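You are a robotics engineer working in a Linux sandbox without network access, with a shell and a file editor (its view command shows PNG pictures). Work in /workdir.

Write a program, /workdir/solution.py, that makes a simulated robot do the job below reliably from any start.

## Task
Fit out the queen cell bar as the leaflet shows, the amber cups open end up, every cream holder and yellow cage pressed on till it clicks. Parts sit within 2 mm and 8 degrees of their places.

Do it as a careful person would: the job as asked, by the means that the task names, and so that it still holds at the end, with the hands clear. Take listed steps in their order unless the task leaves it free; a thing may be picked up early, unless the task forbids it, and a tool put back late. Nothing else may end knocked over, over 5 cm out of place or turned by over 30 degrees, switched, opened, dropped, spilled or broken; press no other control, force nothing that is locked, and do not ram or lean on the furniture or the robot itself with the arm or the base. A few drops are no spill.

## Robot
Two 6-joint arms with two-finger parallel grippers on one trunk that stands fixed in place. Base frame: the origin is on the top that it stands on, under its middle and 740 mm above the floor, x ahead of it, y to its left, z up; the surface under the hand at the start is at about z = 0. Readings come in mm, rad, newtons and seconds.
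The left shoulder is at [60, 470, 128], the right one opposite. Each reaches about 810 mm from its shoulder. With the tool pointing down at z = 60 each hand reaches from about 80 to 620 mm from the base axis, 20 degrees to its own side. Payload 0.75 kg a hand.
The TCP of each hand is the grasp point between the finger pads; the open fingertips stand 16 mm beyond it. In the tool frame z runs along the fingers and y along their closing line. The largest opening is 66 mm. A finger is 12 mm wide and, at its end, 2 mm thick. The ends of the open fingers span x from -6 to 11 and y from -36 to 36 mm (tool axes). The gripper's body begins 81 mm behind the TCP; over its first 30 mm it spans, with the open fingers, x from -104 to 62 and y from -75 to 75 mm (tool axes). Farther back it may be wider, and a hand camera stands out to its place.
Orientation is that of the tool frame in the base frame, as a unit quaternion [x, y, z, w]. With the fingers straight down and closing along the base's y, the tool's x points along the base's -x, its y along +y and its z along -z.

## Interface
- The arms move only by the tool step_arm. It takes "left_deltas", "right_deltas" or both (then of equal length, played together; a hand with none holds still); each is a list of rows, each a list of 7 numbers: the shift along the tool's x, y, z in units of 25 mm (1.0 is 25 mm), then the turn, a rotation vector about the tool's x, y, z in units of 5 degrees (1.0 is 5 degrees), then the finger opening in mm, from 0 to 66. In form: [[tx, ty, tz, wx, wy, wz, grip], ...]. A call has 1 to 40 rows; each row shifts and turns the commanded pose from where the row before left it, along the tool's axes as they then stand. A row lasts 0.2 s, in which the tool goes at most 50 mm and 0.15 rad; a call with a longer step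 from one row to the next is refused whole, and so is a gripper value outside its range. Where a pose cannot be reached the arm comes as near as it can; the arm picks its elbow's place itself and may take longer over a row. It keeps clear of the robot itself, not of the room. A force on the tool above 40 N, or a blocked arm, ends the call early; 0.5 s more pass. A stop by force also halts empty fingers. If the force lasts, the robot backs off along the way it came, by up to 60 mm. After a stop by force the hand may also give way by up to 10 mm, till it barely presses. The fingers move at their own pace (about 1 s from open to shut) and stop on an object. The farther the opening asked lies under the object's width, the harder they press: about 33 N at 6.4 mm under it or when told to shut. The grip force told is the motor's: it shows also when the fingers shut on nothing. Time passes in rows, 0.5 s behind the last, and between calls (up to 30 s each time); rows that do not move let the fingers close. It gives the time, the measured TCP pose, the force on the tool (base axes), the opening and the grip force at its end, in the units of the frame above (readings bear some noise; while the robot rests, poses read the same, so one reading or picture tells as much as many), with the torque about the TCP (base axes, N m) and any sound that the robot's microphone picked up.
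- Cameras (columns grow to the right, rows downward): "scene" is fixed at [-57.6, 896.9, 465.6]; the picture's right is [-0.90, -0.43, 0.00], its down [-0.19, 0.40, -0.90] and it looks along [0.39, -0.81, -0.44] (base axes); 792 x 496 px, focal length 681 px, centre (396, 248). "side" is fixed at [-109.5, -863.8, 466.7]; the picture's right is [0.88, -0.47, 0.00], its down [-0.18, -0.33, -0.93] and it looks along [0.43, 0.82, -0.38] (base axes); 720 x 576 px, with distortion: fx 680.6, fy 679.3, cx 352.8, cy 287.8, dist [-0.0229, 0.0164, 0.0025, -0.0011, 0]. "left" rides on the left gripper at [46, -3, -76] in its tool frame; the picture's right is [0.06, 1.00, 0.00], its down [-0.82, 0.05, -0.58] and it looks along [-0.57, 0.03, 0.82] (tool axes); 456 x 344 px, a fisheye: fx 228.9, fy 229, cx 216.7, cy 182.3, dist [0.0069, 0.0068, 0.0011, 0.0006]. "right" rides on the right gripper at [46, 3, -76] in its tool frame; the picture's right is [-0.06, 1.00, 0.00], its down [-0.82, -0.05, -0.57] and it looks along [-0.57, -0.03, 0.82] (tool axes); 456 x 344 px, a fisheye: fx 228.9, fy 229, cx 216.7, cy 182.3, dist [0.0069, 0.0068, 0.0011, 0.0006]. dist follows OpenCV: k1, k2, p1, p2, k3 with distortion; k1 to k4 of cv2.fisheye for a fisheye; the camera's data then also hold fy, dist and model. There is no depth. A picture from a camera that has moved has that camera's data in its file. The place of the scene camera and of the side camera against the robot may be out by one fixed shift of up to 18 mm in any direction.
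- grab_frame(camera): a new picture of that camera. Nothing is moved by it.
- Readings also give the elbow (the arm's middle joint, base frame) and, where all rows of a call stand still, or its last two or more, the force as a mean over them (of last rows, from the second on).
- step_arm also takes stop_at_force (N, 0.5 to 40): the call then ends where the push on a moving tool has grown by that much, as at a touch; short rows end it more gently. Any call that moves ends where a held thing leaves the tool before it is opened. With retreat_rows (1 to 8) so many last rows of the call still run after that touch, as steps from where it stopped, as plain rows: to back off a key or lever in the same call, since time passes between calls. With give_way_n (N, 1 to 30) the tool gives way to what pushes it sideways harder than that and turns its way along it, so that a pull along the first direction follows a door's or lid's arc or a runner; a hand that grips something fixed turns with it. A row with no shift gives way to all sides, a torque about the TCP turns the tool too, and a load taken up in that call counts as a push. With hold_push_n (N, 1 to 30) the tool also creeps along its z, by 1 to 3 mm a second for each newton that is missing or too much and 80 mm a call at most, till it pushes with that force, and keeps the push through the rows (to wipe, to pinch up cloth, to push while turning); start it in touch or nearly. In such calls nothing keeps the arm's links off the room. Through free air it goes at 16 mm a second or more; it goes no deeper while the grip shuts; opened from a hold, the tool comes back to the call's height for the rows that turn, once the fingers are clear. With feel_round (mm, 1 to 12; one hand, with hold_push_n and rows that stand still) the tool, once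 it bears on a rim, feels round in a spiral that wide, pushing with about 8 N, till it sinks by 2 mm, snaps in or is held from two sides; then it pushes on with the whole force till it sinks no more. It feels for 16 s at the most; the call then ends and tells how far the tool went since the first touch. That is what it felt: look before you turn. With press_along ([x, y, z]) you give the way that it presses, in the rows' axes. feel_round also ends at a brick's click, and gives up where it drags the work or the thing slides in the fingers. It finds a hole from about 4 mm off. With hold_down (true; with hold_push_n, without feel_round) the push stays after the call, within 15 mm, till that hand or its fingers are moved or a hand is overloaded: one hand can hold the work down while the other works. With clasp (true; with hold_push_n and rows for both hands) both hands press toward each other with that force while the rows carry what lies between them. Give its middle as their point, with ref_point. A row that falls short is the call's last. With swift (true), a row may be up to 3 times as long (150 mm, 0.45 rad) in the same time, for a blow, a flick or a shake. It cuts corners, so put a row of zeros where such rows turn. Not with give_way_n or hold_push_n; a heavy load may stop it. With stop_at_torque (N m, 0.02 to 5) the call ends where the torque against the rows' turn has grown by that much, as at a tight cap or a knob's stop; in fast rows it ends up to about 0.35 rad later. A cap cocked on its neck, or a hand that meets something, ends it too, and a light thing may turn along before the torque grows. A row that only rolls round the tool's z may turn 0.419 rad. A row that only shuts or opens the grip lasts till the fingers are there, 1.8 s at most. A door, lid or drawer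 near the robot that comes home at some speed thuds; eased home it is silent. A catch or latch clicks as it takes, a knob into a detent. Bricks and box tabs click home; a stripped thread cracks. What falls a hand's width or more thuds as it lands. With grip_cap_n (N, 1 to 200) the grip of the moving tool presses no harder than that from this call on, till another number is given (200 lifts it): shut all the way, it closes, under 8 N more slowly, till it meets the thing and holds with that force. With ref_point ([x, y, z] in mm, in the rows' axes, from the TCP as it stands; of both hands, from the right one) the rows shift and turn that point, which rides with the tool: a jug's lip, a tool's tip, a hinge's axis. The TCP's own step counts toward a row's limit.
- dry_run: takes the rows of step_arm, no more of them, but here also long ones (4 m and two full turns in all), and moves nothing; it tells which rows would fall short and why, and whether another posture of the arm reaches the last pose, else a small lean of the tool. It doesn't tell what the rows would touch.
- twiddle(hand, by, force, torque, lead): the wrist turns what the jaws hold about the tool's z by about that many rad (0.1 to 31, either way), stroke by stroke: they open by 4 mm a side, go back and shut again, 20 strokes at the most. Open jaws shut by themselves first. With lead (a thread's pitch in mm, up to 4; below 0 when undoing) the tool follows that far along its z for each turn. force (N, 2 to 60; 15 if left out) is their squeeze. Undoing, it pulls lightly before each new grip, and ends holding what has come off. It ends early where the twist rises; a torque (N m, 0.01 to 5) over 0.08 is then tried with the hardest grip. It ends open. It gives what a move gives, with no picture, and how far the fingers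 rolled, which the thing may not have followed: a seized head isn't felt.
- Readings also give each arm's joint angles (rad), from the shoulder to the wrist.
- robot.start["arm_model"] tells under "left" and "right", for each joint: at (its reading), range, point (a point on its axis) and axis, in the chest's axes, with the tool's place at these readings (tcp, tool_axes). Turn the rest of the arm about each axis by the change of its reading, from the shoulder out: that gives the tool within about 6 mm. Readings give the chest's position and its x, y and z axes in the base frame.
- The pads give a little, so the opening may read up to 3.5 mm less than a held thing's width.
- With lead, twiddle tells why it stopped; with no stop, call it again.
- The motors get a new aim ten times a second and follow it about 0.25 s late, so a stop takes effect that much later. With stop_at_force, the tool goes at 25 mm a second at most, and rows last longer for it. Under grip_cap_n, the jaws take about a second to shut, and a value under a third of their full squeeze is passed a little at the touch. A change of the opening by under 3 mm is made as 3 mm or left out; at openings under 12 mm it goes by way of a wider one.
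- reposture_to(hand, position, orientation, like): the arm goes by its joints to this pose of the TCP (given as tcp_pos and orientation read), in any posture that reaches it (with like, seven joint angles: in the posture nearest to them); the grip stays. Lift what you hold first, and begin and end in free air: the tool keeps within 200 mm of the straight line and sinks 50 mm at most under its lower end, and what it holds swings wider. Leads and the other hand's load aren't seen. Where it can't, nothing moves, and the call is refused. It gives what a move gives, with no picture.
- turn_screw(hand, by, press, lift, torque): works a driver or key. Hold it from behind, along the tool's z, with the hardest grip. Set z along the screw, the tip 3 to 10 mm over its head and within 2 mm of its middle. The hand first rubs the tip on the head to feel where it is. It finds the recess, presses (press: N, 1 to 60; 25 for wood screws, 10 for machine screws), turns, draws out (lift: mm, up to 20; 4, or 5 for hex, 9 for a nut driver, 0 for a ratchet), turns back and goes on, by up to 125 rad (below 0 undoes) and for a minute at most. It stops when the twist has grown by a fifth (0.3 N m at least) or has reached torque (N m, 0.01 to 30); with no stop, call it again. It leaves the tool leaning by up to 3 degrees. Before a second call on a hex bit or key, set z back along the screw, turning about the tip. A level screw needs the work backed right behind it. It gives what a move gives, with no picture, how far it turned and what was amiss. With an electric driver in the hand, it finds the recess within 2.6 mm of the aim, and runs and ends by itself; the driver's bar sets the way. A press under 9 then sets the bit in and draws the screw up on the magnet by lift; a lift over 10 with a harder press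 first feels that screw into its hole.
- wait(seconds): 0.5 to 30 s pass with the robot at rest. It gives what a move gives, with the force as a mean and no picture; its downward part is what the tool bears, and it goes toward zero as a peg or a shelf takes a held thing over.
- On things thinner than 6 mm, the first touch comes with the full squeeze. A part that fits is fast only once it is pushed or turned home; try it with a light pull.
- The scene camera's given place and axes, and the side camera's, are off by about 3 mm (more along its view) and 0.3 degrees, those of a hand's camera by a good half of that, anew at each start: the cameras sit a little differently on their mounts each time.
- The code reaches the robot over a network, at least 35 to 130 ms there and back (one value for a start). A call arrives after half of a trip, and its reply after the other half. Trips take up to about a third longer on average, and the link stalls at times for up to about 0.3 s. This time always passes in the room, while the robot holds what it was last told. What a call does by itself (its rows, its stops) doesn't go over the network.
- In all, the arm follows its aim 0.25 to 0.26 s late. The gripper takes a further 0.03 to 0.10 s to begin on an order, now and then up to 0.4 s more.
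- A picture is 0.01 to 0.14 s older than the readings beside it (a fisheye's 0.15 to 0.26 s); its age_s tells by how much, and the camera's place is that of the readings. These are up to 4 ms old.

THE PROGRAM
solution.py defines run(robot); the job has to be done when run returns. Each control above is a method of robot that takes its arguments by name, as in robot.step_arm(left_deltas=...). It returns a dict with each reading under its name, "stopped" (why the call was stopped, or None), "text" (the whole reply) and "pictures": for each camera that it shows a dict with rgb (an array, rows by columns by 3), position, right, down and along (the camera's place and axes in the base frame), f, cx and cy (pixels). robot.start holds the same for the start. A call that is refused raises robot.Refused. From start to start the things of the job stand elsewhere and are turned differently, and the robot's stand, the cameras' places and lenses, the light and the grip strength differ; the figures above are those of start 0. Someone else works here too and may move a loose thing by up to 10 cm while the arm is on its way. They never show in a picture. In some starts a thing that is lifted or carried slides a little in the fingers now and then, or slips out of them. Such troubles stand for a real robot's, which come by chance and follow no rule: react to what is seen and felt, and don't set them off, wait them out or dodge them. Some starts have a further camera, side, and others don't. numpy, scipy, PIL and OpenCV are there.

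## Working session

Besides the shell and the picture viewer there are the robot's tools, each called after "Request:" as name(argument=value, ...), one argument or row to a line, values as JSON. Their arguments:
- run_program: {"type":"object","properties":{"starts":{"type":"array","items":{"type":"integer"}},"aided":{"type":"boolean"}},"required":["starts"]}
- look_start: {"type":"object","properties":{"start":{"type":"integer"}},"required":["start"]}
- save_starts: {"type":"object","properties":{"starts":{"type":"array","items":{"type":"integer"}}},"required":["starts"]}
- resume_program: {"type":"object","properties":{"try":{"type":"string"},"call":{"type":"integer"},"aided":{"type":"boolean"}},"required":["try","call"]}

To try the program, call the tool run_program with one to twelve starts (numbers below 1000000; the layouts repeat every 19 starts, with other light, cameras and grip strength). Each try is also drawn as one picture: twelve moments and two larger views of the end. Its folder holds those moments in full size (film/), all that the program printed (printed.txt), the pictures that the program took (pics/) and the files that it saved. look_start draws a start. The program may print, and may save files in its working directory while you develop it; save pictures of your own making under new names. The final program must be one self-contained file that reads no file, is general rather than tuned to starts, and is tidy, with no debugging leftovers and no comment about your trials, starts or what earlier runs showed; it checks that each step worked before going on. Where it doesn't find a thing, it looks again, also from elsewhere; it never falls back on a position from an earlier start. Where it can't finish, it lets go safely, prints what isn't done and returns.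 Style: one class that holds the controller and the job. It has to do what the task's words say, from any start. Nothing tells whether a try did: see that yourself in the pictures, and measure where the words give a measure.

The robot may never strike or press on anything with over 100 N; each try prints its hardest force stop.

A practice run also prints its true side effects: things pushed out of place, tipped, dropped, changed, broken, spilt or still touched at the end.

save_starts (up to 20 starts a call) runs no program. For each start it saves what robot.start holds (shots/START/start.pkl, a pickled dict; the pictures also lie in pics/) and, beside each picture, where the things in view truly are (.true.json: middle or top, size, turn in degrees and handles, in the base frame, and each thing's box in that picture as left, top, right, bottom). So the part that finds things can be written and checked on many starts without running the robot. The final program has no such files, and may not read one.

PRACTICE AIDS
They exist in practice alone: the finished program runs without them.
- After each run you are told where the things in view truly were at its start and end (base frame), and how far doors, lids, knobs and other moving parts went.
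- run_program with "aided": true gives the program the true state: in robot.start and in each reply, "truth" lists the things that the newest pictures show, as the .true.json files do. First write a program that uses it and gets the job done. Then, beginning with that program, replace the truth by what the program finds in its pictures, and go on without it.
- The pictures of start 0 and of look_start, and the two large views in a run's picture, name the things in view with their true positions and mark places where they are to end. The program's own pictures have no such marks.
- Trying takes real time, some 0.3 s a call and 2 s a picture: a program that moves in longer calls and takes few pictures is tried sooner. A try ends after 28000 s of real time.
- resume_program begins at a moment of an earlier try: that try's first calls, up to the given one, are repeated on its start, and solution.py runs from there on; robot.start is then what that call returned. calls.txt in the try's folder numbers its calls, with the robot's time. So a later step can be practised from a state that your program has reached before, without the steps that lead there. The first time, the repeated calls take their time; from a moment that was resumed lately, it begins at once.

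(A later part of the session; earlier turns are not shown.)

```bash
cd /workdir && cat src/50*.py src/60*.py src/70*.py
```

```text
    # ------------------------------------------------------------------ measuring a part

    def cut_patch(self, view, kind, centre, margin):
        """The bit of a picture round a place, straightened: likeness to the kind, and lightness, as local contrasts."""
        shape = SHAPES[kind]
        distance, frame = np.linalg.norm(centre - view.eye), frame_of(centre - view.eye)
        count = int((np.hypot(shape.radius, shape.half) + margin) / shape.pixel)
        across = np.moveaxis(np.mgrid[-count:count + 1, -count:count + 1], 0, -1) * shape.pixel
        rays = unit(across @ frame[:, :2].T + distance * frame[:, 2])
        pixels = to_pixels(view.lens, rays @ view.axes)
        tones = sample(view.tones, pixels)
        patch = Record(eye=view.eye, rays=rays, across=across @ frame[:, :2].T, shape=shape,
                       free=self.is_free(view, pixels).astype(np.float32)[..., None],
                       softness=max(distance / view.lens.focal[0] / shape.pixel, 0.8))
        patch.cover = blur(patch.free, shape.scale / shape.pixel)[..., None] + 1e-6
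        alike = likeness(kind, tones)
        if kind == "holder":
            # Where the green board borders on wood, a thin seam has the holder's colour.
            alike = cv2.morphologyEx(blur(alike, 0.8), cv2.MORPH_OPEN, cv2.getStructuringElement(cv2.MORPH_ELLIPSE, (7, 7)))
        patch.seen = self.contrast(patch, np.dstack([alike, tones[..., 0]]))
        patch.seen[..., 1] = 0.4 * np.tanh(patch.seen[..., 1] / 0.4)
        return patch

    @staticmethod
    def contrast(patch, layers):
        return (layers - blur(layers * patch.free, patch.shape.scale / patch.shape.pixel) / patch.cover) * patch.free

    def expected(self, patch, centre, axis):
        layers = render(patch.shape, centre, axis, patch.eye, patch.rays, patch.softness)
        return self.contrast(patch, layers).reshape(-1, layers.shape[-1])

    @staticmethod
    def explain(shape, products, matches):
        """How strong each layer is in the likeness and the lightness, and how much of the picture that explains."""
        strengths, score = [], 0
        for channel, (usual, spread, noise) in enumerate(LAYER_MODELS):
            weight, prior = (shape.pixel / noise) ** 2, spread ** -2.0
            pulled = matches[..., channel] * weight + prior * usual
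            strengths.append(pulled @ np.linalg.inv(products * weight + np.diag(prior)))
            score = score + (strengths[-1] * pulled).sum(-1) - prior @ usual ** 2
        return np.stack(strengths, -1), score

    def seek_part(self, view, kind, centre, axes, reach):
        """For each of these axes, the score and place of the best match within reach of a centre."""
        shape, patch, found = SHAPES[kind], self.cut_patch(view, kind, centre, reach + 3), []
        steps = int(reach / shape.pixel)
        inner = np.s_[steps:len(patch.rays) - steps, steps:len(patch.rays) - steps]
        for axis in axes:
            layers = render(shape, centre, axis, patch.eye, patch.rays[inner], patch.softness)
            layers -= blur(layers, shape.scale / shape.pixel)
            matches = np.array([[cv2.matchTemplate(seen, layer, cv2.TM_CCORR) for seen in cv2.split(patch.seen)]
                                for layer in cv2.split(layers)]).transpose(2, 3, 0, 1)
            scores = self.explain(shape, np.tensordot(layers, layers, [(0, 1)] * 2), matches)[1]
            i, j = np.unravel_index(scores.argmax(), scores.shape)
            middle = len(patch.rays) // 2 - steps
            found.append((scores[i, j], centre + patch.across[middle + i, middle + j], axis))
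        return found

    def fit_part(self, views, kind, centre, axis, ways, start=None, rounds=6):
        """Fits a part's pose to pictures. Each row of ways is a shift and a turn by which it may be off, as a spread."""
        shape, ways = SHAPES[kind], np.array(ways, float)

        def pose_of(x):
            return centre + x @ ways[:, :3], turn(x @ ways[:, 3:]) @ axis

        x = np.zeros(len(ways)) if start is None else start
        patches = [self.cut_patch(view, kind, pose_of(x)[0], 7) for view in views]
        steps = shape.pixel / (np.linalg.norm(ways[:, :3], axis=1) + np.linalg.norm(ways[:, 3:], axis=1) * shape.half)
        noises = np.array([noise for _, _, noise in LAYER_MODELS]) / shape.pixel
        for turn_number in range(rounds):
            normal, slope, scores = np.eye(len(x)), x.copy(), []
            for patch in patches:
                seen, layers = patch.seen.reshape(-1, 2), self.expected(patch, *pose_of(x))
                strengths, score = self.explain(shape, layers.T @ layers, layers.T @ seen)
                changes = np.array([(self.expected(patch, *pose_of(x + step * e)) - layers) @ strengths / noises / step
                                    for step, e in zip(steps * (-1) ** turn_number, np.eye(len(x)))])
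                rim = unit(layers[:, -1])[:, None]
                rates = (changes - rim * (changes * rim).sum(1, keepdims=True)).reshape(len(x), -1)
                normal += rates @ rates.T
                slope += rates @ ((layers @ strengths - seen) / noises).ravel()
                scores.append(score)
            x = x - np.clip(1.4 * np.linalg.solve(normal, slope), -4 * steps, 4 * steps)
        return Record(kind=kind, centre=pose_of(x)[0], axis=pose_of(x)[1], score=sum(scores) - x @ x)

    @staticmethod
    def attitudes(kind):
        """The axes that a part is tried with: upright, upside down, lying every way and, if it is short, tipped."""
        if kind == "cage":
            return [UP, -UP] + [about(UP, azimuth) @ EX for azimuth in range(0, 360, 15)]
        return [UP, -UP] + [about(UP, azimuth) @ about(EY, tilt) @ UP
                            for tilt, step in ((90, 30), (25, 60)) for azimuth in range(0, 360, step)]

    def spot_part(self, view, part):
        """The best match to a part in one picture, put down along the line of sight on whatever lies there."""
        _, centre, axis = max(self.seek_part(view, part.kind, part.centre, self.attitudes(part.kind), 15 + part.doubt),
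                              key=lambda match: match[0])
        ray = view.eye + np.linspace(0.5, 1.3, 160)[:, None] * (centre - view.eye)
        grounded = ray[:, 2] < self.levels(ray) + reach_down(part.kind, axis)
        return Record(kind=part.kind, centre=ray[grounded.argmax()] if grounded.any() else centre, axis=axis)

    def identify(self, views, part):
        """The best fit of a part to several pictures; its lead is that over the best fit that is turned otherwise."""
        axes, guesses = self.attitudes(part.kind), []
        for matches in zip(*(self.seek_part(view, part.kind, part.centre, axes, 9) for view in views)):
            sights = [unit(centre - view.eye) for view, (_, centre, _) in zip(views, matches)]
            flats = [np.eye(3) - np.outer(sight, sight) for sight in sights]
            gaps = sum(flat @ (centre - part.centre) for flat, (_, centre, _) in zip(flats, matches))
            centre = part.centre + np.linalg.solve(sum(flats) + 0.02 * np.eye(3), gaps)
            miss = sum(((flat @ (match[1] - centre)) ** 2).sum() for flat, match in zip(flats, matches))
            guesses.append((sum(match[0] for match in matches) / (1 + miss / 20), centre, matches[0][2]))
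        best = sorted(guesses, key=lambda guess: -guess[0])[:3]
        lying = max((guess for guess in guesses if abs(guess[2][2]) < 0.5), key=lambda guess: guess[0])
        tried = {tuple(axis.round(2) + 0): (centre, axis) for _, centre, axis in
                 [(0, best[0][1], -best[0][2]), guesses[0], lying, *best]}
        fits = sorted((self.fit_part(views, part.kind, centre, axis, loose_ways(axis, 10, 6, 0.3))
                       for centre, axis in tried.values()), key=lambda fit: -fit.score)
        fits[0].lead = fits[0].score - max([fit.score for fit in fits if fit.axis @ fits[0].axis < 0.75] + [0])
        return fits[0]

    def put_to_rest(self, part):
        """Sets a fitted part on what it lies on; its lift is how much higher the arm that saw it finds it."""
        if abs(part.axis[2]) > np.cos(np.radians(12)):
            part.axis = UP * np.sign(part.axis[2])
        foot = part.centre[2] - reach_down(part.kind, part.axis)
        part.lift = min(foot - self.levels(outline_of(part)), key=abs)
        if abs(part.lift) > 6:
            part.lift = 0.0
        part.centre = part.centre - part.lift * UP
        return part

    # ------------------------------------------------------------------ getting to know the table

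    def get_ready(self):
        """Learns how each camera sits on its gripper and takes both arms out of the way."""
        for arm in self.arms.values():
            self.reposture(arm, arm.q)
            self.set_grip(arm, 66)
            arm.finger_fit = self.fit_fingers(self.look(arm))
            if arm.finger_fit:
                arm.calibration[10:] = arm.finger_fit.x
            self.park(arm)

    def overview(self, shift=0.0):
        """Pictures of the whole table from above the height of all that stands on it."""
        views = []
        for arm in self.arms.values():
            self.set_grip(arm, 66)
            for x, y, pitch in OVERVIEW_STOPS:
                place = np.array([x + shift, np.sign(arm.shoulder[1]) * (y + shift), 300.0])
                stance = self.stance(arm, place, tool_axes(0, pitch), self.obstacles(), 66, rise=0, least=5)
                if stance:
                    self.travel(arm, stance.q)
                    views.append(self.look(arm))
        return views

    def plans(self, views, kinds, height, screens=()):
        """The table from above: its likeness to each kind, as the nearest pictures show it past the screens."""
        points = np.dstack([PLAN_GRID, np.full(PLAN_GRID.shape[:2], height)])
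        totals, weights = 0, 0.02
        for view in views:
            pixels = self.project(view, points)
            seen = self.is_free(view, pixels)
            if len(screens):
                seen[seen] = ~hidden(points[seen], view.eye, screens)
            weight = seen * (400 / np.linalg.norm(points - view.eye, axis=-1)) ** 6
            totals = totals + weight * np.array([sample(likeness(kind, view.tones), pixels) for kind in kinds])
            weights = weights + weight
        return (totals / weights * self.table).astype(np.float32)

    def seek_table(self, views):
        """Marks the cells of the plan that lie on the table."""
        wood = ndimage.binary_opening(self.plans(views, ["table"], 0)[0] > 0.5, iterations=3)
        regions = ndimage.label(wood)[0]
        if wood.mean() > 0.2:
            cells = np.argwhere(regions == np.bincount(regions[wood]).argmax())[:, ::-1].astype(np.int32)
            self.table = cv2.fillConvexPoly(np.zeros_like(self.table), cv2.convexHull(cells), 1.0)

    def seek_jig(self, views):
        """The jig's rough place and turn from the picture that shows it best, or None."""
        score, place, yaw = max((best_match(self.plans([view], ["jig"], PLATE_TOP - 5)[0], jig_pattern, 165,
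                                            np.arange(-88, 90, 4)) for view in views), key=lambda match: match[0])
        return np.r_[place[:2], np.radians(yaw)] if score > 0.33 else None

    def seek_fixtures(self, views, margin):
        """Puts boxes round the leaflet, the wall behind it and the two boards."""
        score, foot, yaw = best_match(self.plans(views, ["white"], 0)[0], leaflet_pattern, 245, np.arange(-45, 46))
        if score > 0.3:
            axes = about(UP, yaw) @ about(EY, LEAFLET_LEAN)
            self.fixtures["white"] = [box(foot + axes @ [50, 0, 160], axes, np.array([56, LEAFLET_HALF + 8, 165]) + margin),
                                      box([foot[0] + 330, 0, 0], np.eye(3), [100, 1000, 1000])]
        for kind, half in BOARDS.items():
            plan = self.plans(views, [kind], 2 * half[2], self.jig_boxes(JIG_BOXES[:1], 5))[0]
            found = best_match(plan, functools.partial(slab_pattern, *half[:2], 12), 140, np.arange(-90, 90, 2))
            if found[0] > 0.3:
                self.fixtures[kind] = [box(found[1] + half[2] * UP, about(UP, found[2]), np.array(half) + [margin, margin, 0])]

    def seek_parts(self, views):
        """All that looks like a loose part; what does not lie on the table or the green board is less likely."""
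        stacks = [block for socket in self.sockets for block in self.stack_blocks(socket)[1:]]
        screens = self.robot_boxes() + self.fixtures.get("white", []) + self.jig_boxes(stacks, 4)
        plans = self.plans(views, ("far holder", "far cup", "cage", "table", "green"), 10, screens)
        setting = 0.3 + 0.7 * ramp(blur(np.minimum(plans[2:].sum(0), 1), 20 / PLAN_CELL), 0.3, 0.65)
        parts = []
        for (kind, shape), plan in zip(SHAPES.items(), plans):
            long = shape.half > 2 * shape.radius
            half = np.array([shape.half if long else shape.radius, shape.radius])
            scores, yaws = match_plan(plan, functools.partial(slab_pattern, *half, 9), shape.half + 22,
                                      np.arange(0, 180, 10) if long else [0])
            scores *= np.maximum(setting, 0.8 * long)
            for _ in range(12):
                cell = np.unravel_index(scores.argmax(), scores.shape)
                if scores[cell] < 0.03:
                    break
                axes = about(UP, yaws[cell])
                parts.append(likely_part(kind, np.r_[PLAN_GRID[cell], 10], axes @ EX if long else UP, scores[cell]))
                scores[(np.abs((PLAN_GRID - PLAN_GRID[cell]) @ axes[:2, :2]) < half * 1.4 + 4).all(-1)] = 0
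        return parts

    def sight_jig(self, view, spread=(4, 0.02), search=8):
        """Fits the jig in a picture and lets the calibration learn from it."""
        fit = self.fit_jig(view, self.jig, spread, search)
        if fit:
            self.note_jig(fit)
            self.place_view(view)
        return fit

    def calibrate_arm(self, arm):
        """Looks at the jig from postures as unlike as may be, so that the arm's errors show."""
        seen = []
        for attempt in range(16):
            if attempt in (0, 3):
                stances = [stance for socket in self.sockets[::3] for stance in
                           self.vantages([arm], self.seat(socket), (160, 220, 300) if attempt else (230, 320), (-45, -25, 0, 25))]
            if len(seen) == 11 or not stances:
                break
            novelty = [min([np.linalg.norm((stance.q - q) * [2, 2, 2, 1, 1.5, 0.6]) for q in seen] + [0.8 if attempt < 3 else 2])
                       - 0.2 * stance.cost - stance.distance / 200 for stance in stances]
            stance = stances.pop(int(np.argmax(novelty)))
            self.travel(arm, stance.q)
            view = self.look(arm)
            if self.sight_jig(view, (15, 0.1), 26) if len(seen) < 3 else self.sight_jig(view):
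                seen.append(view.q)
        return len(seen) >= 4

    # ------------------------------------------------------------------ choosing a move

    @staticmethod
    def holds(part, axes, pitch):
        """Places of the tool at which the fingertips lie beside a part, the best first."""
        shape, sine = SHAPES[part.kind], np.sin(np.radians(pitch))
        if abs(part.axis[2]) > 0.7:
            tip = FINGERTIP - TIP_HALF_WIDTH * sine * EX
            return [part.centre + along * part.axis * np.sign(part.axis[2]) - axes @ tip for along in shape.holds[0]]
        return [part.centre + along * part.axis + (TIP_HALF_WIDTH * abs(sine) - depth) * UP - axes @ FINGERTIP
                for depth in (min(shape.radius - 1.2, 9), shape.radius * 0.4) for along in shape.holds[1]]

    def grasps(self, part, arms):
        """The ways to take hold of a part: for each arm and each attitude of the part in the hand, the best."""
        shape, boxes, best = SHAPES[part.kind], self.obstacles(part), {}
        top = part.centre[2] + reach_down(part.kind, part.axis)
        for arm, heading, pitch in itertools.product(arms, bearing(part.axis) + HEADINGS, PITCHES):
            axes = tool_axes(heading, pitch)
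            skew = abs(axes[:, 1] @ part.axis)
            if skew > (0.45 if abs(part.axis[2]) > 0.7 else 0.1):
                continue
            for (rank, place), room in itertools.product(enumerate(self.holds(part, axes, pitch)), (16, 9)):
                grasp = self.stance(arm, place, axes, boxes, shape.width + room, top - (place + axes @ FINGERTIP)[2] + 22)
                if grasp:
                    grasp.opening, grasp.held = shape.width + room, self.as_held(part, place, axes)
                    grasp.cost += 0.7 * rank + 0.3 * (16 - room) + 0.03 * abs(pitch) + 10 * skew + arm.parked
                    key = arm.hand, round(lean_of(grasp.held) / 8)
                    best[key] = min(best.get(key, grasp), grasp, key=lambda each: each.cost)
                    break
        return list(best.values())

    @staticmethod
    def as_held(part, place, axes):
        """A part's pose in the frame of a tool whose fingers have shut on it."""
        return Record(kind=part.kind, centre=(part.centre - place) @ axes * [1, 0, 1], axis=unit(part.axis @ axes * [1, 0, 1]))

    @staticmethod
    def as_set_down(held, place, axes):
        """Where a part comes to rest when a tool in this pose lets it go just over the table."""
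        axis = axes @ held.axis
        axis = unit(axis * ([0, 0, 1] if abs(axis[2]) > 0.7 else [1, 1, 0]))
        centre = np.r_[(place + axes @ held.centre)[:2], reach_down(held.kind, axis)]
        return likely_part(held.kind, centre, axis, 1.0, doubt=4.0, known=True)

    @staticmethod
    def setting_pose(held, target, heading, tilt, on_socket):
        """The tool's pose that brings a held part, at this tilt, to its seat or just over a spot on the table."""
        axes = tool_axes(heading, lean_of(held) - tilt)
        place = target - axes @ held.centre
        if not on_socket:
            tips = FINGERTIP + np.outer((-1, 1), TIP_HALF_WIDTH * EX)
            place[2] = target[2] + max(0.7 - (outline_of(held) @ axes[2]).min(), 2.0 - (tips @ axes[2]).min())
        return place, axes

    def landing(self, arm, held, target, tilt, boxes, socket=None):
        """The best posture in which to put a held part on a socket or a spot; or None."""
        shape, found = SHAPES[held.kind], []
        opening = shape.width + (13 if socket else 18)
        rise = APPROACH if socket else max(APPROACH, shape.half + 15)
        for heading in HEADINGS:
            stance = self.stance(arm, *self.setting_pose(held, target, heading, tilt, bool(socket)), boxes, opening, rise)
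            if stance:
                stance.target, stance.heading, stance.tilt, stance.socket, stance.opening = target, heading, tilt, socket, opening
                if socket:
                    stance.cost += 2 * abs(np.sin(np.radians(heading) - self.jig[2]))
                else:
                    stance.cost += self.regrasp_cost(self.as_set_down(held, stance.place, stance.axes), boxes)
                found.append(stance)
        return min(found, key=lambda stance: stance.cost, default=None)

    def regrasp_cost(self, part, boxes):
        """The cost of the grasp that a part asks for next: from above if it stands, aslant if it lies."""
        for heading, pitch in ((0, 0), (60, 0), (-60, 0)) if part.axis[2] else ((bearing(part.axis), 35),):
            axes = tool_axes(heading, pitch)
            place, opening = self.holds(part, axes, pitch)[0], SHAPES[part.kind].width + 16
            stances = [self.stance(arm, place, axes, boxes, opening) for arm in self.arms.values()]
            if any(stances):
                return min(stance.cost for stance in stances if stance)
        return 15.0

    def socket_landing(self, arm, held, sockets):
        landings = [self.landing(arm, held, self.seat(socket, held.kind), 0, self.obstacles(socket), socket) for socket in sockets]
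        return min(filter(None, landings), key=lambda landing: landing.cost, default=None)

    def spots(self, part, sockets):
        """Free spots on the table, each with a cost for the way there and for the way on to a socket."""
        shape, boxes = SHAPES[part.kind], self.obstacles(part)
        upright = Record(kind=part.kind, centre=FINGERTIP + shape.holds[0][0] * UP, axis=-UP)
        fitters = [arm for arm in self.arms.values() if self.socket_landing(arm, upright, sockets)] or self.arms.values()
        points = np.insert(PLAN_GRID[::9, ::9][ndimage.minimum_filter(self.table, 41)[::9, ::9] > 0], 2, 0.0, axis=1)
        rooms = np.minimum(distances(points + 10 * UP, boxes), distances(points + 90 * UP, boxes) - 60)
        found = []
        for point, room in zip(points, rooms):
            if room > 30 and point[0] > 100:
                strains = [12 + np.linalg.norm(point - arm.shoulder) / 100 if q is None else min(self.strain(arm, q), 17)
                           for arm in fitters for q in [self.solve(arm, point + 80 * UP, tool_axes(0, 0))]]
                way = np.linalg.norm(point - part.centre) + 0.5 * np.linalg.norm(point[:2] - self.jig[:2])
                found.append(Record(point=point, cost=min(strains) + way / 120 + max(60 - room, 0) / 15))
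        return sorted(found, key=lambda spot: spot.cost)

    def spot_landing(self, arm, held, tilt, spots, boxes):
        found = []
        for spot in [spot for spot in spots if np.linalg.norm(spot.point - arm.shoulder) < 720][:70]:
            landing = self.landing(arm, held, spot.point, tilt, boxes)
            if landing:
                landing.cost += spot.cost
                found.append(landing)
            if len(found) == 6:
                break
        return min(found, key=lambda landing: landing.cost, default=None)

    def choose_move(self, part, sockets, arms):
        """A grasp and a landing: on a socket if that can be, else on the table, so that the part is nearer to it."""
        options, slant = [], SHAPES[part.kind].slant
        stands_true = part.axis[2] == 1 and part.centre[2] - SHAPES[part.kind].half < 25
        for grasp in self.grasps(part, arms):
            lean = lean_of(grasp.held)
            if abs(lean) < 17:
                options.append((grasp.cost + 1.5 * abs(lean) + 25 * (not stands_true), grasp, None))
            for (rest, detour), aslant in itertools.product(((0, 12), (90, 28), (-90, 28), (180, 45)), {-slant, 0, slant}):
                if PITCH_LIMITS[0] <= wrap(lean - rest - aslant) <= PITCH_LIMITS[1]:
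                    options.append((grasp.cost + detour + 0.15 * abs(aslant), grasp, rest + aslant))
        best, spots = (np.inf, None, None), None
        for cost, grasp, tilt in sorted(options, key=lambda option: option[0]):
            if cost + (0 if tilt is None else 2) > best[0]:
                continue
            if tilt is None:
                landing = self.socket_landing(grasp.arm, grasp.held, sockets)
            else:
                spots = self.spots(part, sockets) if spots is None else spots
                landing = self.spot_landing(grasp.arm, grasp.held, tilt, spots, self.obstacles(part))
            if landing and cost + landing.cost < best[0]:
                best = (cost + landing.cost, grasp, landing)
        if best[1] is None:
            raise Setback(f"no way was found to move a {part.kind}")
        return best[1:]
```

```bash
cd /workdir && tail -40 runs/026_start16/out.txt | cut -c1-220; echo; tail -20 runs/026_start16/printed.txt | cut -c1-250; ls runs/026_start16 | head -30; tail -5 runs/026_start16/calls.txt | cut -c1-250
```

```text
[933 v178]    gap [ 0.8 -0.3  8.3] seat [ 253.3 -126.6   51.2] n131 sh0.87
[936 v179] held [ 2.  -0.3 16.3] d [-0.1 -0.3 -0.3] lean 0.2/0.2 op 11.0 sc 102 sw4/110 T[ 250 -125   58] t1 d[ 3.2 -1.7  2. ] 
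[936 v179]    gap [ 0.3 -0.1  9.1] seat [ 253.2 -126.6   51. ] n130 sh0.86
   press -1:-0.9,0.7,6.3/1 0:0.4,0.4,1.0/8
[949 v180] sits True [ 1.4 -0.1  1. ] t11 sc 255 T[ 250 -125   52] t0 d[ 3.7 -1.5 -0.9]
[949 v180] SEATED cup -25.0 T[ 250 -125   52] t0 d[ 3.1 -1.5 -0.5]

# [949 v180] t=1518 cup [309. 198.  10.] 0.33
[956 v182] ident left [306.9 196.7  12. ] tilt 1 az -167 sc 706 lead 309 T[304 198  12] t0 d[ 2.9 -1.3 -0. ]
[956 v182] move left lift 0.5 h80 p-0 op27 c0.2 lean 0 -> [156.  87.] h40 tilt 0 c4.0
[959 v183] pregrasp shift [0.5 0.9 0. ] sc 332 T[304 198  12] t0 d[ 3.3 -0.3 -0. ]
[969 v184] held [ 2.4  0.3 19.2] d [1.2 0.3 0.8] lean 0.2/0.2 op 11.0 sc 190 sw1/189 T[305 197  40] t0 d[ 3.3 -0.1 -0.5] lw[ 0.1  1.3 -0.9]
[972 v185] held [ 2.3  0.2 18.8] d [-0.2 -0.1 -0.4] lean 0.2/0.2 op 11.0 sc 149 sw4/156 T[151  87  36] t0 d[ 4.  -2.   0.4] 
[978 v185] down [156.8  87.    6.5] [0. 0. 1.] lw[-0.8  0.   1. ]

# [980 v185] t=1571 cup [156.8  87.    6.5] 1.00
[986 v187] ident left [156.6  86.6   6.9] tilt 1 az 66 sc 497 lead 250 T[154  89   7] t0 d[ 2.6 -2.4 -0.1]
[993 v189] ident right [157.5  87.6   9.1] tilt 1 az -145 sc 666 lead 261 T[154  89   7] t0 d[ 3.5 -1.4  2.1]
[993 v189] move right lift 2.6 h80 p-0 op27 c0.3 lean 0 -> S-75 h0 tilt 0 c0.4
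[996 v190] pregrasp shift [-0.3  0.2  0. ] sc 275 T[154  89   7] t0 d[ 3.2 -1.2  2.1]
[1006 v191] held [ 2.9  0.1 18. ] d [1.9 0.1 0.3] lean 0.7/0.7 op 11.0 sc 114 sw0/114 T[154  90  31] t0 d[ 3.4 -2.   2.8] lw[ 0.7  1.4 -0.3]
[1009 v192] held [ 2.3  0.  19.2] d [-0.6 -0.1  1.2] lean 0.7/0.7 op 11.0 sc 208 sw3/205 T[ 250 -175   83] t1 d[ 4.  -1.3 -0.4] 
[1009 v192]    gap [ 1.  -0.2 31.7] seat [ 253.2 -176.3   51. ] n159 sh0.87
[1019 v193] held [ 2.5 -0.  18.4] d [-0.4 -0.1  0.4] lean 0.7/0.7 op 11.0 sc 126 sw6/140 T[ 249 -175   60] t1 d[ 4.  -1.   1.4] 
[1019 v193]    gap [-0.8 -0.1  9.8] seat [ 253.5 -176.2   51.2] n117 sh0.97
[1025 v194] held [ 2.3 -0.1 18.7] d [-0.6 -0.2  0.7] lean 0.7/0.7 op 11.0 sc 117 sw6/129 T[ 250 -174   58] t0 d[ 3.9 -1.9  1. ] 
[1025 v194]    gap [0.6 0.6 7.9] seat [ 253.2 -176.5   51. ] n117 sh0.97
[1028 v195] held [ 2.6 -0.  18.1] d [-0.3 -0.1  0.1] lean 0.7/0.7 op 11.0 sc 113 sw6/122 T[ 249 -177   58] t0 d[ 3.6 -1.2  1.7] 
[1028 v195]    gap [-0.6 -1.6  8.5] seat [ 253.3 -176.6   51.2] n114 sh0.96
[1035 v196] held [ 2.3 -0.1 18.8] d [-0.6 -0.2  0.8] lean 0.7/0.7 op 11.0 sc 91 sw9/103 T[ 250 -175   58] t0 d[ 4.  -1.3  0.8] 
[1035 v196] jig NOFIT
[1035 v196]    gap [0.8 0.2 7.3] seat [ 253.  -176.5   51.5] 
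   press -1:-0.2,-0.4,7.3/-0 0:0.7,0.8,0.1/11
[1050 v197] sits False [1.3 0.2 1.4] t13 sc 280 T[ 250 -175   51] t0 d[ 3.5 -1.4  0.4]
[1053 v198] sits True [ 0.1 -0.1  1.2] t5 sc 344 T[ 250 -175   51] t0 d[ 3.5 -1.8  0.4]
[1053 v198] SEATED cup -75.0 T[ 250 -175   51] t0 d[ 3.  -1.5  0.5]
[1056 v199] sits True [0.4 0.1 0.6] t4 sc 354 T[ 250 -175   51] t0 d[ 3.5 -1.5  0.2]
[1059 v200] sits True [ 0.5 -0.1  0.9] t4 sc 329 T[ 250 -125   52] t0 d[ 3.7 -1.5 -0.9]
[1062 v201] sits True [ 1.  -0.1  0.3] t4 sc 324 T[250 -75  51] t0 d[ 3.6 -1.8  0.1]
[1065 v202] sits True [0.7 0.2 1.2] t5 sc 339 T[250 -25  52] t0 d[ 3.8 -1.9 -0.4]

calls.txt
film
film.png
out.txt
pics
printed.txt
solution.py
1095 1785.3 s step_arm
1096 1785.6 s grab_frame
1097 1789.2 s step_arm
1098 1790.2 s step_arm
1099 1790.6 s grab_frame
```

```bash
cd /workdir && grep -n "" runs/026_start12/out.txt | cut -c1-230 | head -150; cat dev.py
```

```text
1:[43 v11] survey ['white', 'green', 'brown'] ca393,-231(0.29) ca381,-294(0.27) ca183,-297(0.26) ho267,273(0.19) ho324,348(0.18) ho378,276(0.17) cu69,255(0.16) cu399,366(0.16) ho303,21(0.16) cu315,117(0.16) ca192,-369(0.15) cu213,
2:[80 v22] cal right [-0.   0.2  0.  -3.5 -1.3  1.3] [ 0.2 -0.9 -0.2 -1.9] [-4.3 -0.3  0.3] [ 0.  -0.1  0.2] [ 5 13  4  9  6  4 11  9  5  9  3] [260.7 -56.2  -0.9]
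3:[123 v35] cal left [-1.2  0.5 -0.9  1.8  2.1  0.8] [-0.6 -0.9 -2.  -1.3] [-2.7 -1.4  2.7] [-0.1 -0.   0.1] [12 10  8  9 19 16 11 19  5 25 11] [250.7 -51.3   0.5]
4:[157 v45] survey ['white', 'green', 'brown'] ca204,-315(0.57) ca417,-237(0.56) ca402,-300(0.54) ca213,-372(0.52) ho255,282(0.44) cu390,357(0.39) ho315,336(0.37) cu306,126(0.36) ho330,15(0.35) ho363,279(0.34) cu534,-642(0.16) cu1
5:
6:# [157 v45] t=336 holder [255. 282.  10.] 0.44
7:[164 v47] ident left [253.2 281.9  14.6] tilt 1 az -170 sc 431 lead 104 T[255 283  13] t0 d[-1.8 -1.1  1.6]
8:[164 v47] move left lift 1.6 h-260 p-0 op37 c0.3 lean 0 -> S75 h0 tilt 0 c0.5
9:[167 v48] pregrasp shift [-0.4  1.4  0. ] sc 215 T[255 283  13] t0 d[-2.2  0.3  1.6]
10:[182 v49] held [ 5.  -0.  11.5] d [ 1.7 -0.  -0.2] lean 0.0/0.0 op 20.8 sc 128 sw3/144 T[252 284  46] t1 d[-1.9  0.5  2. ] lw[-0.4 -0.9  1.2]
11:[185 v50] held [ 4.7 -0.5  9.5] d [-0.3 -0.4 -2.1] lean 0.0/0.0 op 20.8 sc 10 sw1/10 T[248  24  73] t0 d[ 0.6 -2.   3.8] 
12:[185 v50]    gap [-2.6 -1.8 34.8] seat [251.   23.8  41.7] n150 sh0.86
13:[190 v51] held [ 4.6 -0.2 12.5] d [-0.4 -0.2  0.9] lean 0.0/0.0 op 20.8 sc 79 sw2/81 T[251  25  50] t1 d[ 0.6 -0.9 -0.1] 
14:[190 v51]    gap [0.3 0.1 8.1] seat [251.   23.9  41.6] n112 sh0.92
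15:      >> 196 heard: snap
16:   press -1:-0.1,0.3,7.6/2 0:0.0,-0.1,6.9/3 3:0.0,-0.1,5.9/4 6:0.1,0.1,5.2/7 9:0.1,0.0,4.8/9 12:0.2,-0.2,0.3/11! 15:0.2,-0.2,0.0/19
17:[202 v52] sits True [-0. -0.  1.] t4 sc 224 T[250  25  42] t0 d[ 1.1 -1.2 -0.4]
18:[202 v52] SEATED holder 75.0 T[250  25  42] t0 d[ 0.  -1.3 -0.3]
19:
20:# [202 v52] t=401 holder [315. 336.  10.] 0.37
21:[208 v54] ident left [314.4 337.9  10.4] tilt 5 az -154 sc 97 lead 97 T[316 337   8] t0 d[-1.6  0.9  2.4]
22:[208 v54] move left lift 2.4 h-240 p-0 op37 c0.3 lean 0 -> S25 h0 tilt 0 c0.6
23:[211 v55] pregrasp shift [-1.1  0.2  0. ] sc -10 T[316 337   8] t0 d[-2.6  1.1  2.4]
24:Looking again: the holder is no longer there.
25:[247 v65] survey ['white', 'green', 'brown'] ca204,-315(0.57) ca417,-237(0.55) ca213,-372(0.54) ca402,-300(0.54) cu390,357(0.39) cu306,129(0.36) ho363,279(0.29) ho330,18(0.28) cu198,261(0.17) ho315,336(0.30) cu300,540(0.13)
26:
27:# [249 v65] t=479 holder [363. 279.  10.] 0.29
28:[256 v67] ident left [362.1 278.4   9.7] tilt 3 az 140 sc -13 lead -13 T[364 278   8] t0 d[-1.9  0.4  1.7]
29:Looking again: no holder is where one seemed to be.
30:[292 v77] survey ['white', 'green', 'brown'] ca204,-315(0.60) ca405,-303(0.55) ca417,-237(0.55) ca213,-372(0.55) cu390,357(0.37) cu306,129(0.35) ho330,18(0.23) cu198,261(0.20) cu180,306(0.19) ho315,336(0.27) ho363,279(0.25)
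31:
32:# [294 v77] t=558 holder [330.  18.  10.] 0.23
33:[300 v79] ident right [328.4  16.8   8.7] tilt 5 az 142 sc 213 lead 213 T[328  18   8] t0 d[ 0.4 -1.2  0.7]
34:[300 v79] move right lift 0.7 h60 p-0 op37 c0.3 lean 0 -> S-25 h0 tilt 0 c0.3
35:[303 v80] pregrasp shift [0.  0.4 0. ] sc 65 T[328  18   8] t0 d[ 0.4 -0.8  0.7]
36:[313 v81] held [ 2.5 -0.  13.3] d [0. 0. 0.] lean -0.4/-0.4 op 21.1 sc -11 sw4/-2 T[326  16  39] t1 d[ 1.2 -1.2  0.2] lw[ 0.8 -0.4 -0.3]
37:[316 v82] held [ 2.2 -0.1 10.3] d [-0.2 -0.1 -3. ] lean -0.4/-0.4 op 21.1 sc 30 sw1/31 T[252 -73  71] t0 d[ 0.4 -1.7  5. ] 
38:[316 v82]    gap [ 1.4  1.5 34.4] seat [251.2 -76.5  41.4] n183 sh0.90
39:[326 v83] held [ 2.2 -0.1 13.1] d [-0.2 -0.1 -0.2] lean -0.4/-0.4 op 21.1 sc 142 sw0/142 T[250 -75  49] t1 d[ 0.6 -1.2  1.4] 
40:[326 v83]    gap [-0.1  0.   9.3] seat [250.9 -76.4  41.2] n126 sh0.96
41:      >> 333 heard: snap
42:   press -1:-0.3,-0.1,8.4/4 0:-0.3,0.0,8.1/4 3:-0.2,0.2,7.5/5 6:-0.3,0.2,6.1/10 9:-0.3,0.2,6.0/11 12:-0.5,0.1,4.8/13 15:-0.0,0.1,1.9/16! 18:0.1,0.1,1.7/18
43:[339 v84] sits True [0.2 0.  0.6] t2 sc 419 T[250 -75  42] t0 d[ 1.3 -1.4 -0.4]
44:[339 v84] SEATED holder -25.0 T[250 -75  42] t0 d[ 0.9 -1.3 -0.3]
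45:
46:# [339 v84] t=618 holder [315. 336.  10.] 0.27
47:[346 v86] ident left [314.4 337.1   9.9] tilt 5 az -171 sc 135 lead 135 T[316 337   8] t0 d[-1.6  0.1  1.9]
48:[346 v86] move left lift 1.9 h-140 p-0 op37 c0.2 lean 0 -> S25 h-180 tilt 0 c0.6
49:[349 v87] pregrasp shift [-1.5 -0.8  0. ] sc 30 T[316 337   8] t0 d[-3.1 -0.6  1.9]
50:[360 v88] held [ 2.1  0.  11.3] d [0. 0. 0.] lean 0.1/0.1 op 20.8 sc -17 sw0/-17 T[313 339  41] t1 d[-4.4 -0.8  1.5] lw[ 0.6 -1.3  1.6]
51:[363 v89] held [ 2.2  0.3 14.8] d [0.1 0.3 3.5] lean 0.1/0.1 op 20.8 sc 49 sw5/59 T[249 -26  76] t0 d[-2.8 -1.9 -2.2] 
52:[363 v89]    gap [-1.3 -1.4 32.4] seat [249.1 -26.2  41.3] n162 sh0.71
53:[370 v90] held [ 2.4  0.2 14.4] d [0.3 0.2 3. ] lean 0.1/0.1 op 20.8 sc 56 sw1/58 T[251 -25  56] t0 d[-2.8 -1.4 -1.8] 
54:[370 v90] jig NOFIT
55:[370 v90]    gap [-0.7  0.1 12.2] seat [250.4 -26.3  41.7] 
56:[383 v91] held [ 2.4  0.2 14.4] d [0.3 0.2 3.1] lean 0.1/0.1 op 20.8 sc 46 sw1/46 T[250 -26  55] t1 d[-2.3 -1.  -1.7] 
57:[383 v91] jig NOFIT
58:[383 v91]    gap [-0.7 -0.6 11.4] seat [250.4 -26.3  41.7] 
59:[388 v92] held [ 2.8  0.1 13.4] d [0.7 0.1 2. ] lean 0.1/0.1 op 20.8 sc 58 sw0/63 T[251 -25  55] t0 d[-2.1 -1.6 -1.1] 
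60:[388 v92] jig NOFIT
61:[388 v92]    gap [ 0.2 -0.1 12.2] seat [250.4 -26.3  41.7] 
62:      >> 399 heard: snap
63:   press -1:0.9,-0.9,6.6/2 0:0.3,0.2,4.7/2 3:0.4,0.2,4.6/4 6:0.3,0.1,3.8/6 9:0.1,0.3,2.1/11 12:0.1,0.6,1.2/13 15:-0.7,0.2,-1.9/15! 18:-0.7,0.2,-2.1/17
64:[405 v93] sits True [-0.5 -0.3 -0.3] t4 sc 157 T[250 -25  42] t0 d[-1.1 -1.1 -0.4]
65:[405 v93] SEATED holder 25.0 T[250 -25  42] t0 d[ 0.4 -1.3 -0.3]
66:
67:# [405 v93] t=696 holder [363. 279.  10.] 0.25
68:[411 v95] ident left [361.7 278.5  10.3] tilt 1 az 176 sc 8 lead 8 T[364 278   8] t0 d[-2.3  0.5  2.3]
69:[414 v96] ident left [362.  278.4   9.7] tilt 1 az -164 sc 53 lead 53 T[364 278   8] t0 d[-2.   0.4  1.7]
70:[418 v97] ident left [362.1 278.6   9.8] tilt 1 az -159 sc 27 lead 27 T[364 278   8] t0 d[-1.9  0.6  1.8]
71:[421 v98] ident left [361.9 278.7  10. ] tilt 1 az -158 sc 17 lead 17 T[364 278   8] t0 d[-2.1  0.7  2. ]
72:Looking again: no holder is where one seemed to be.
73:[457 v108] survey ['white', 'green', 'brown'] ca204,-315(0.57) ca417,-237(0.56) ca213,-372(0.54) ca402,-300(0.54) cu390,357(0.38) cu306,126(0.37) cu540,-660(0.16) cu81,-48(0.16) ho363,279(0.39)
74:
75:# [459 v108] t=807 holder [363. 279.  10.] 0.39
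76:[466 v110] ident left [362.4 278.2  10. ] tilt 5 az 151 sc 55 lead 55 T[364 278   8] t0 d[-1.6  0.2  2. ]
77:[469 v111] ident left [362.1 278.2  10.7] tilt 4 az 144 sc 61 lead 61 T[364 278   8] t0 d[-1.9  0.2  2.7]
78:[469 v111] move left lift 2.7 h-240 p-0 op37 c0.3 lean 0 -> [372.   6.] h100 tilt 0 c4.6
79:[472 v112] pregrasp shift [-0.5  1.   0. ] sc -0 T[364 278   8] t0 d[-2.5  1.2  2.7]
80:Looking again: the holder is no longer there.
81:[508 v122] survey ['white', 'green', 'brown'] ca204,-315(0.59) ca405,-303(0.56) ca417,-237(0.55) ca213,-372(0.53) cu390,357(0.40) cu306,129(0.36) cu198,261(0.18) cu180,306(0.18) ho251,-176(0.06)
82:
83:# [510 v122] t=904 holder [ 251.7 -176.3   33.7] 0.06
84:[516 v124] ident right [ 232.8 -168.3   42.2] tilt 87 az -96 sc -4 lead -4 T[250 -75  42] t0 d[-17.2 -93.3   0.2]
85:Looking again: no holder is where one seemed to be.
86:[553 v134] survey ['white', 'green', 'brown'] ca417,-237(0.61) ca402,-303(0.56) ca204,-315(0.53) ca213,-372(0.45) cu390,357(0.39) cu306,129(0.34) cu198,261(0.14) cu180,306(0.14) ho251,-126(0.06)
87:
88:# [555 v134] t=975 holder [ 251.3 -126.3   33.7] 0.06
89:[561 v136] ident right [ 277.  -150.6   30. ] tilt 8 az 174 sc -213 lead -213 T[250 -75  42] t0 d[ 27.  -75.6 -12. ]
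90:Looking again: no holder is where one seemed to be.
91:[598 v146] survey ['white', 'green', 'brown'] ca405,-303(0.59) ca213,-372(0.55) ca204,-315(0.52) ca417,-237(0.52) cu390,357(0.40) cu306,126(0.40) cu198,261(0.23) cu180,306(0.17) ho250,-76(0.06)
92:
93:# [600 v146] t=1058 holder [250.9 -76.3  33.7] 0.06
94:[606 v148] ident right [ 276.7 -106.7   24.5] tilt 88 az -4 sc -166 lead -166 T[250 -75  42] t0 d[ 26.7 -31.7 -17.5]
95:Looking again: no holder is where one seemed to be.
96:[643 v158] survey ['white', 'green', 'brown'] ca204,-315(0.57) ca417,-237(0.55) ca402,-300(0.54) ca213,-372(0.53) cu390,357(0.38) cu306,129(0.35) cu198,261(0.16) cu330,-444(0.14) ho250,-26(0.06)
97:
98:# [645 v158] t=1131 holder [250.4 -26.3  33.7] 0.06
99:[651 v160] ident right [278.7 -55.2  21.8] tilt 99 az 105 sc -156 lead -156 T[250 -75  42] t0 d[ 28.7  19.8 -20.2]
100:Looking again: no holder is where one seemed to be.
101:[688 v170] survey ['white', 'green', 'brown'] ca417,-237(0.56) ca204,-315(0.55) ca402,-300(0.53) ca213,-372(0.52) cu306,126(0.38) cu390,357(0.37) cu198,261(0.18) cu180,306(0.16) ho250,23(0.06)
102:
103:# [690 v170] t=1204 holder [250.   23.7  33.7] 0.06
104:[696 v172] ident right [273.1  41.3  30.5] tilt 83 az -3 sc -190 lead -190 T[250  25  42] t0 d[ 23.1  16.3 -11.5]
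105:Looking again: no holder is where one seemed to be.
106:[734 v182] survey ['white', 'green', 'brown'] ca204,-315(0.59) ca405,-303(0.55) ca417,-237(0.55) ca213,-372(0.54) cu390,357(0.39) cu306,126(0.36) cu198,261(0.18) cu180,306(0.14) ho249,73(0.06)
107:
108:# [736 v182] t=1283 holder [249.6  73.7  33.7] 0.06
109:[742 v184] ident right [266.4  46.5  36. ] tilt 6 az 149 sc -161 lead -161 T[250  25  42] t0 d[16.4 21.5 -6. ]
110:Looking again: no holder is where one seemed to be.
111:[780 v194] survey ['white', 'green', 'brown'] ca417,-237(0.61) ca402,-300(0.55) ca204,-315(0.53) ca213,-372(0.47) cu390,357(0.38) cu306,129(0.34) cu198,261(0.16) cu180,306(0.15) ho147,312(0.06)
112:
113:# [782 v194] t=1357 holder [147. 312.  10.] 0.06
114:[789 v196] ident left [167.2 310.9   7.3] tilt 81 az -32 sc -234 lead -234 T[364 278   8] t0 d[-196.8   32.9   -0.7]
115:Looking again: no holder is where one seemed to be.
116:[825 v206] survey ['white', 'green', 'brown'] ca405,-303(0.59) ca213,-372(0.55) ca204,-315(0.52) ca417,-237(0.52) cu306,126(0.39) cu390,357(0.36) cu198,261(0.22) cu180,306(0.20) ho303,219(0.05)
117:
118:# [827 v206] t=1443 holder [303. 219.  10.] 0.05
119:[834 v208] ident left [299.9 214.9  28. ] tilt 78 az -35 sc -201 lead -201 T[364 278   8] t0 d[-64.1 -63.1  20. ]
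120:Looking again: no holder is where one seemed to be.
121:[870 v218] survey ['white', 'green', 'brown'] ca204,-315(0.58) ca417,-237(0.55) ca213,-372(0.53) ca402,-300(0.53) cu390,357(0.40) cu306,129(0.37) cu198,261(0.17) cu180,306(0.14) ho294,255(0.04)
122:
123:# [872 v218] t=1523 holder [294. 255.  10.] 0.04
124:[880 v220] ident left [301.  249.2  13.4] tilt 86 az 30 sc -200 lead -200 T[364 278   8] t0 d[-63.  -28.8   5.4]
125:Looking again: no holder is where one seemed to be.
126:Traceback (most recent call last):
127:  File "solution.py", line 1764, in run
128:    d.work(); d.finish()
129:    ~~~~~~^^
130:  File "solution.py", line 1645, in work
131:    self.take_stock(kind, shift)
132:    ~~~~~~~~~~~~~~~^^^^^^^^^^^^^
133:  File "solution.py", line 1578, in take_stock
134:    self.survey(self.overview(shift), guesses=[likely_part(kind, origin + axes @ [0, y, PLATE_TOP], UP, 0.06, doubt=25.0)
135:    ~~~~~~~~~~~^^^^^^^^^^^^^^^^^^^^^^^^^^^^^^^^^^^^^^^^^^^^^^^^^^^^^^^^^^^^^^^^^^^^^^^^^^^^^^^^^^^^^^^^^^^^^^^^^^^^^^^^^^
136:                                               for y in range(-125, 126, 50)])
137:                                               ^^^^^^^^^^^^^^^^^^^^^^^^^^^^^^^
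138:  File "solution.py", line 1725, in survey
139:    if s.nsurv>14: raise RuntimeError('too many surveys')
140:                   ^^^^^^^^^^^^^^^^^^^^^^^^^^^^^^^^^^^^^^
141:RuntimeError: too many surveys
142:
143:END calls 916 views 231 t 1599 real 1257 cpu 166 [0, 1, 1, 1]


# ---------------- dev helpers
import pickle, time, sys, traceback, builtins, copy
np.set_printoptions(precision=1,suppress=True,linewidth=200)
_out=open('out.txt','w')
def print(*a,**k): builtins.print(*a,**k,file=_out,flush=True)
KN={'cream cup holder':'holder','amber cell cup':'cup','yellow roller cage':'cage'}
class Spy:
    def __init__(s,robot):
        s.r=robot; s.start=robot.start
        if 'arm_model' not in s.start: s.start={**pickle.load(open('/workdir/shots/0/start.pkl','rb')),**s.start}
        s.Refused=robot.Refused; s.n=0; s.truth=robot.start.get('truth') or []; s.t=0
    def __getattr__(s,name):
        f=getattr(s.r,name)
        def g(**k):
            rep=f(**k); s.n+=1
            if name=='grab_frame' and 'truth' in rep: s.truth=rep['truth']
            if 't' in rep: s.t=rep['t']
            for l in rep['text'].split('\n'):
                if not l.startswith(('left','right','chest','t:','taken','picture','truth','stops so')) and name!='grab_frame': print('      >>',s.n,l)
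            return rep
        return g
class Dev(QueenCellBar):
    def __init__(s,robot):
        super().__init__(Spy(robot)); s.views=[]; s.snaps={}; s.presses=[]
    def look(s,arm,*a,**k):
        v=super().look(arm,*a,**k); v.index=len(s.views)
        s.views.append(dict(hand=arm.hand,q=v.q,image=v.image.astype(np.uint8),opening=v.opening,call=s.robot.n,truth=s.robot.truth,
                            cal=arm.calibration.copy(),jig=None if s.jig is None else s.jig.copy(),tag=sys._getframe(1).f_code.co_name,
                            held=copy.deepcopy(arm.held),stacks=[list(k.stack) for k in s.sockets],notes=[]))
        return v
    def dump(s):
        pickle.dump(dict(views=s.views,start={k:v for k,v in s.robot.start.items()},snaps=s.snaps,fixtures=s.fixtures,
            lens={h:vars(a.lens) for h,a in s.arms.items() if a.lens},cal={h:a.calibration for h,a in s.arms.items()},jig=s.jig),open('log.pkl','wb'))
    def snap(s):
        s.snaps[s.robot.n]=pickle.dumps({k:v for k,v in vars(s).items() if k not in ('robot','views','snaps','jig_sightings')})
    def true(s,kind,c):
        T=[t for t in s.robot.truth if KN.get(t['name'])==kind]
        if not T: return ''
        t=min(T,key=lambda t:np.linalg.norm(np.array(t['centre'])-c))
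        return 'T%s t%d d%s'%(np.array(t['centre']).astype(int),t['tilt'],c-t['centre'])
    def diagnose(s,arm):
        print('DIAG',s.lw,'force',s.reply[arm.hand+'_ft_force'],s.reply[arm.hand+'_moment'],'q',s.reply[arm.hand+'_joint angles'],'cmd',arm.command.round(3).tolist(),'bias',arm.bias.round(3).tolist())
        print('DIAG',s.robot.r.dry_run(**{arm.hand+'_deltas':[[0,0,0.2,0,0,0,arm.grip]]})['text'][:400])
        for c in ('scene','side'):
            try: cv2.imwrite('diag_%d_%s.png'%(s.robot.n,c),np.asarray(s.robot.r.grab_frame(camera=c)['pictures'][c]['rgb'])[...,::-1])
            except Exception: pass
    def head(s): return '[%d v%d]'%(s.robot.n,len(s.views)-1)
    def move_one(s,part):
        s.snap(); print('\n#',s.head(),'t=%.0f'%s.robot.t,part.kind,part.centre,'%.2f'%part.promise); super().move_one(part)
    def release(s,arm,*a):
        if not arm.held: print(s.head(),'missed op',s.opening(arm),s.lw)
        super().release(arm,*a)
    def survey(s,views,*a,**k):
        s.nsurv=getattr(s,'nsurv',0)+1
        if s.nsurv>14: raise RuntimeError('too many surveys')
        super().survey(views,*a,**k); print(s.head(),'survey',list(s.fixtures),' '.join('%s%d,%d(%.2f)'%(p.kind[:2],*p.centre[:2],p.promise) for p in s.parts))
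    def calibrate_arm(s,arm):
        n=len(s.jig_sightings); ok=super().calibrate_arm(arm)
        print(s.head(),'cal',arm.hand,np.degrees(arm.calibration[:6]),arm.calibration[6:10]*1e3,arm.calibration[10:13],np.degrees(arm.calibration[13:]),np.array([f.misfit for f in s.jig_sightings[n:]]).round().astype(int),s.jig*[1,1,57.3]); return ok
    def identify(s,views,part):
        f=super().identify(views,part); s.views[-1]['notes'].append(('fit',copy.deepcopy(f)))
        print(s.head(),'ident',views[0].arm.hand,f.centre,'tilt %.0f az %.0f sc %.0f lead %.0f'%(angle_between(f.axis,UP),bearing(f.axis),f.score,f.lead),s.true(f.kind,f.centre)); return f
    def note(s,what,arm,a,b):
        h=s.head()
        if what!='press' and s.presses: print('   press',' '.join(s.presses)); s.presses=[]
        if what=='move':
            g,l=b; print(h,'move',arm.hand,'lift %.1f'%a.lift,'h%.0f p%.0f op%d c%.1f lean %.0f ->'%(bearing(g.axes[:,1])-90,np.degrees(np.arctan2(-g.axes[2,0],-g.axes[2,2])),g.opening,g.cost,lean_of(g.held)),
                'S%d'%l.socket.y if l.socket else l.target[:2],'h%d tilt %d c%.1f'%(l.heading,l.tilt,l.cost))
        elif what=='pregrasp':
            s.views[-1]['notes'].append(('fit',copy.deepcopy(b))); print(h,'pregrasp shift',b.centre-a.centre-a.lift*UP,'sc %.0f'%(b.score),s.true(b.kind,b.centre))
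        elif what=='held':
            s.views[-1]['notes'].append(('fit',copy.deepcopy(b)))
            print(h,'held',arm.held.centre,'d',arm.held.centre-a.centre,'lean %.1f/%.1f op %.1f sc %.0f'%(lean_of(arm.held),lean_of(a),s.opening(arm),b.score),s.sw,s.true(b.kind,b.centre),getattr(s,'lw','')); s.lw=''
        elif what=='jig':
            if b is None: print(h,'jig NOFIT')
            else: s.jn='n%d sh%.2f'%(b.count,b.share)
        elif what=='gap': print(h,'   gap',b,'seat',a,getattr(s,'jn','')); s.jn=''
        elif what=='press': s.presses.append('%d:%.1f,%.1f,%.1f/%.0f%s'%(a,*b,s.reply[arm.hand+'_ft_force'][2],'!' if 'heard' in s.reply['text'] else ''))
        elif what=='down': print(h,'down',b.centre,b.axis,s.lw); s.lw=''
        elif what=='seated': print(h,'SEATED',b,a.y,s.true(b,s.seat(a,b)))
        elif what=='lower':
            s.lw='lw%s'%a
            if np.linalg.norm(a)>5: s.diagnose(arm)
        elif what=='swing': s.sw='sw%.0f/%.0f'%(a,b.score)
        elif what=='sits':
            c,b=b; s.views[-1]['notes'].append(('fit',copy.deepcopy(b))); print(h,'sits',a,b.centre-c,'t%.0f sc %.0f'%(angle_between(b.axis,UP),b.score),s.true(b.kind,c))
        else: print(h,what,a,b)
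RESUME=None
def run(robot):
    d=Dev(robot); t0=time.time()
    try:
        if RESUME:
            L=pickle.load(open(f'/workdir/runs/{RESUME[0]}/log.pkl','rb')); vars(d).update(pickle.loads(L['snaps'][RESUME[1]])); d.robot.n=RESUME[1]; d.calibrated=True
        d.work(); d.finish()
    except Exception: print(traceback.format_exc())
    finally:
        print('END calls',d.robot.n,'views',len(d.views),'t %.0f'%d.robot.t,'real %.0f cpu %.0f'%(time.time()-t0,time.process_time()),[len(k.stack) for k in d.sockets]); d.dump()
```

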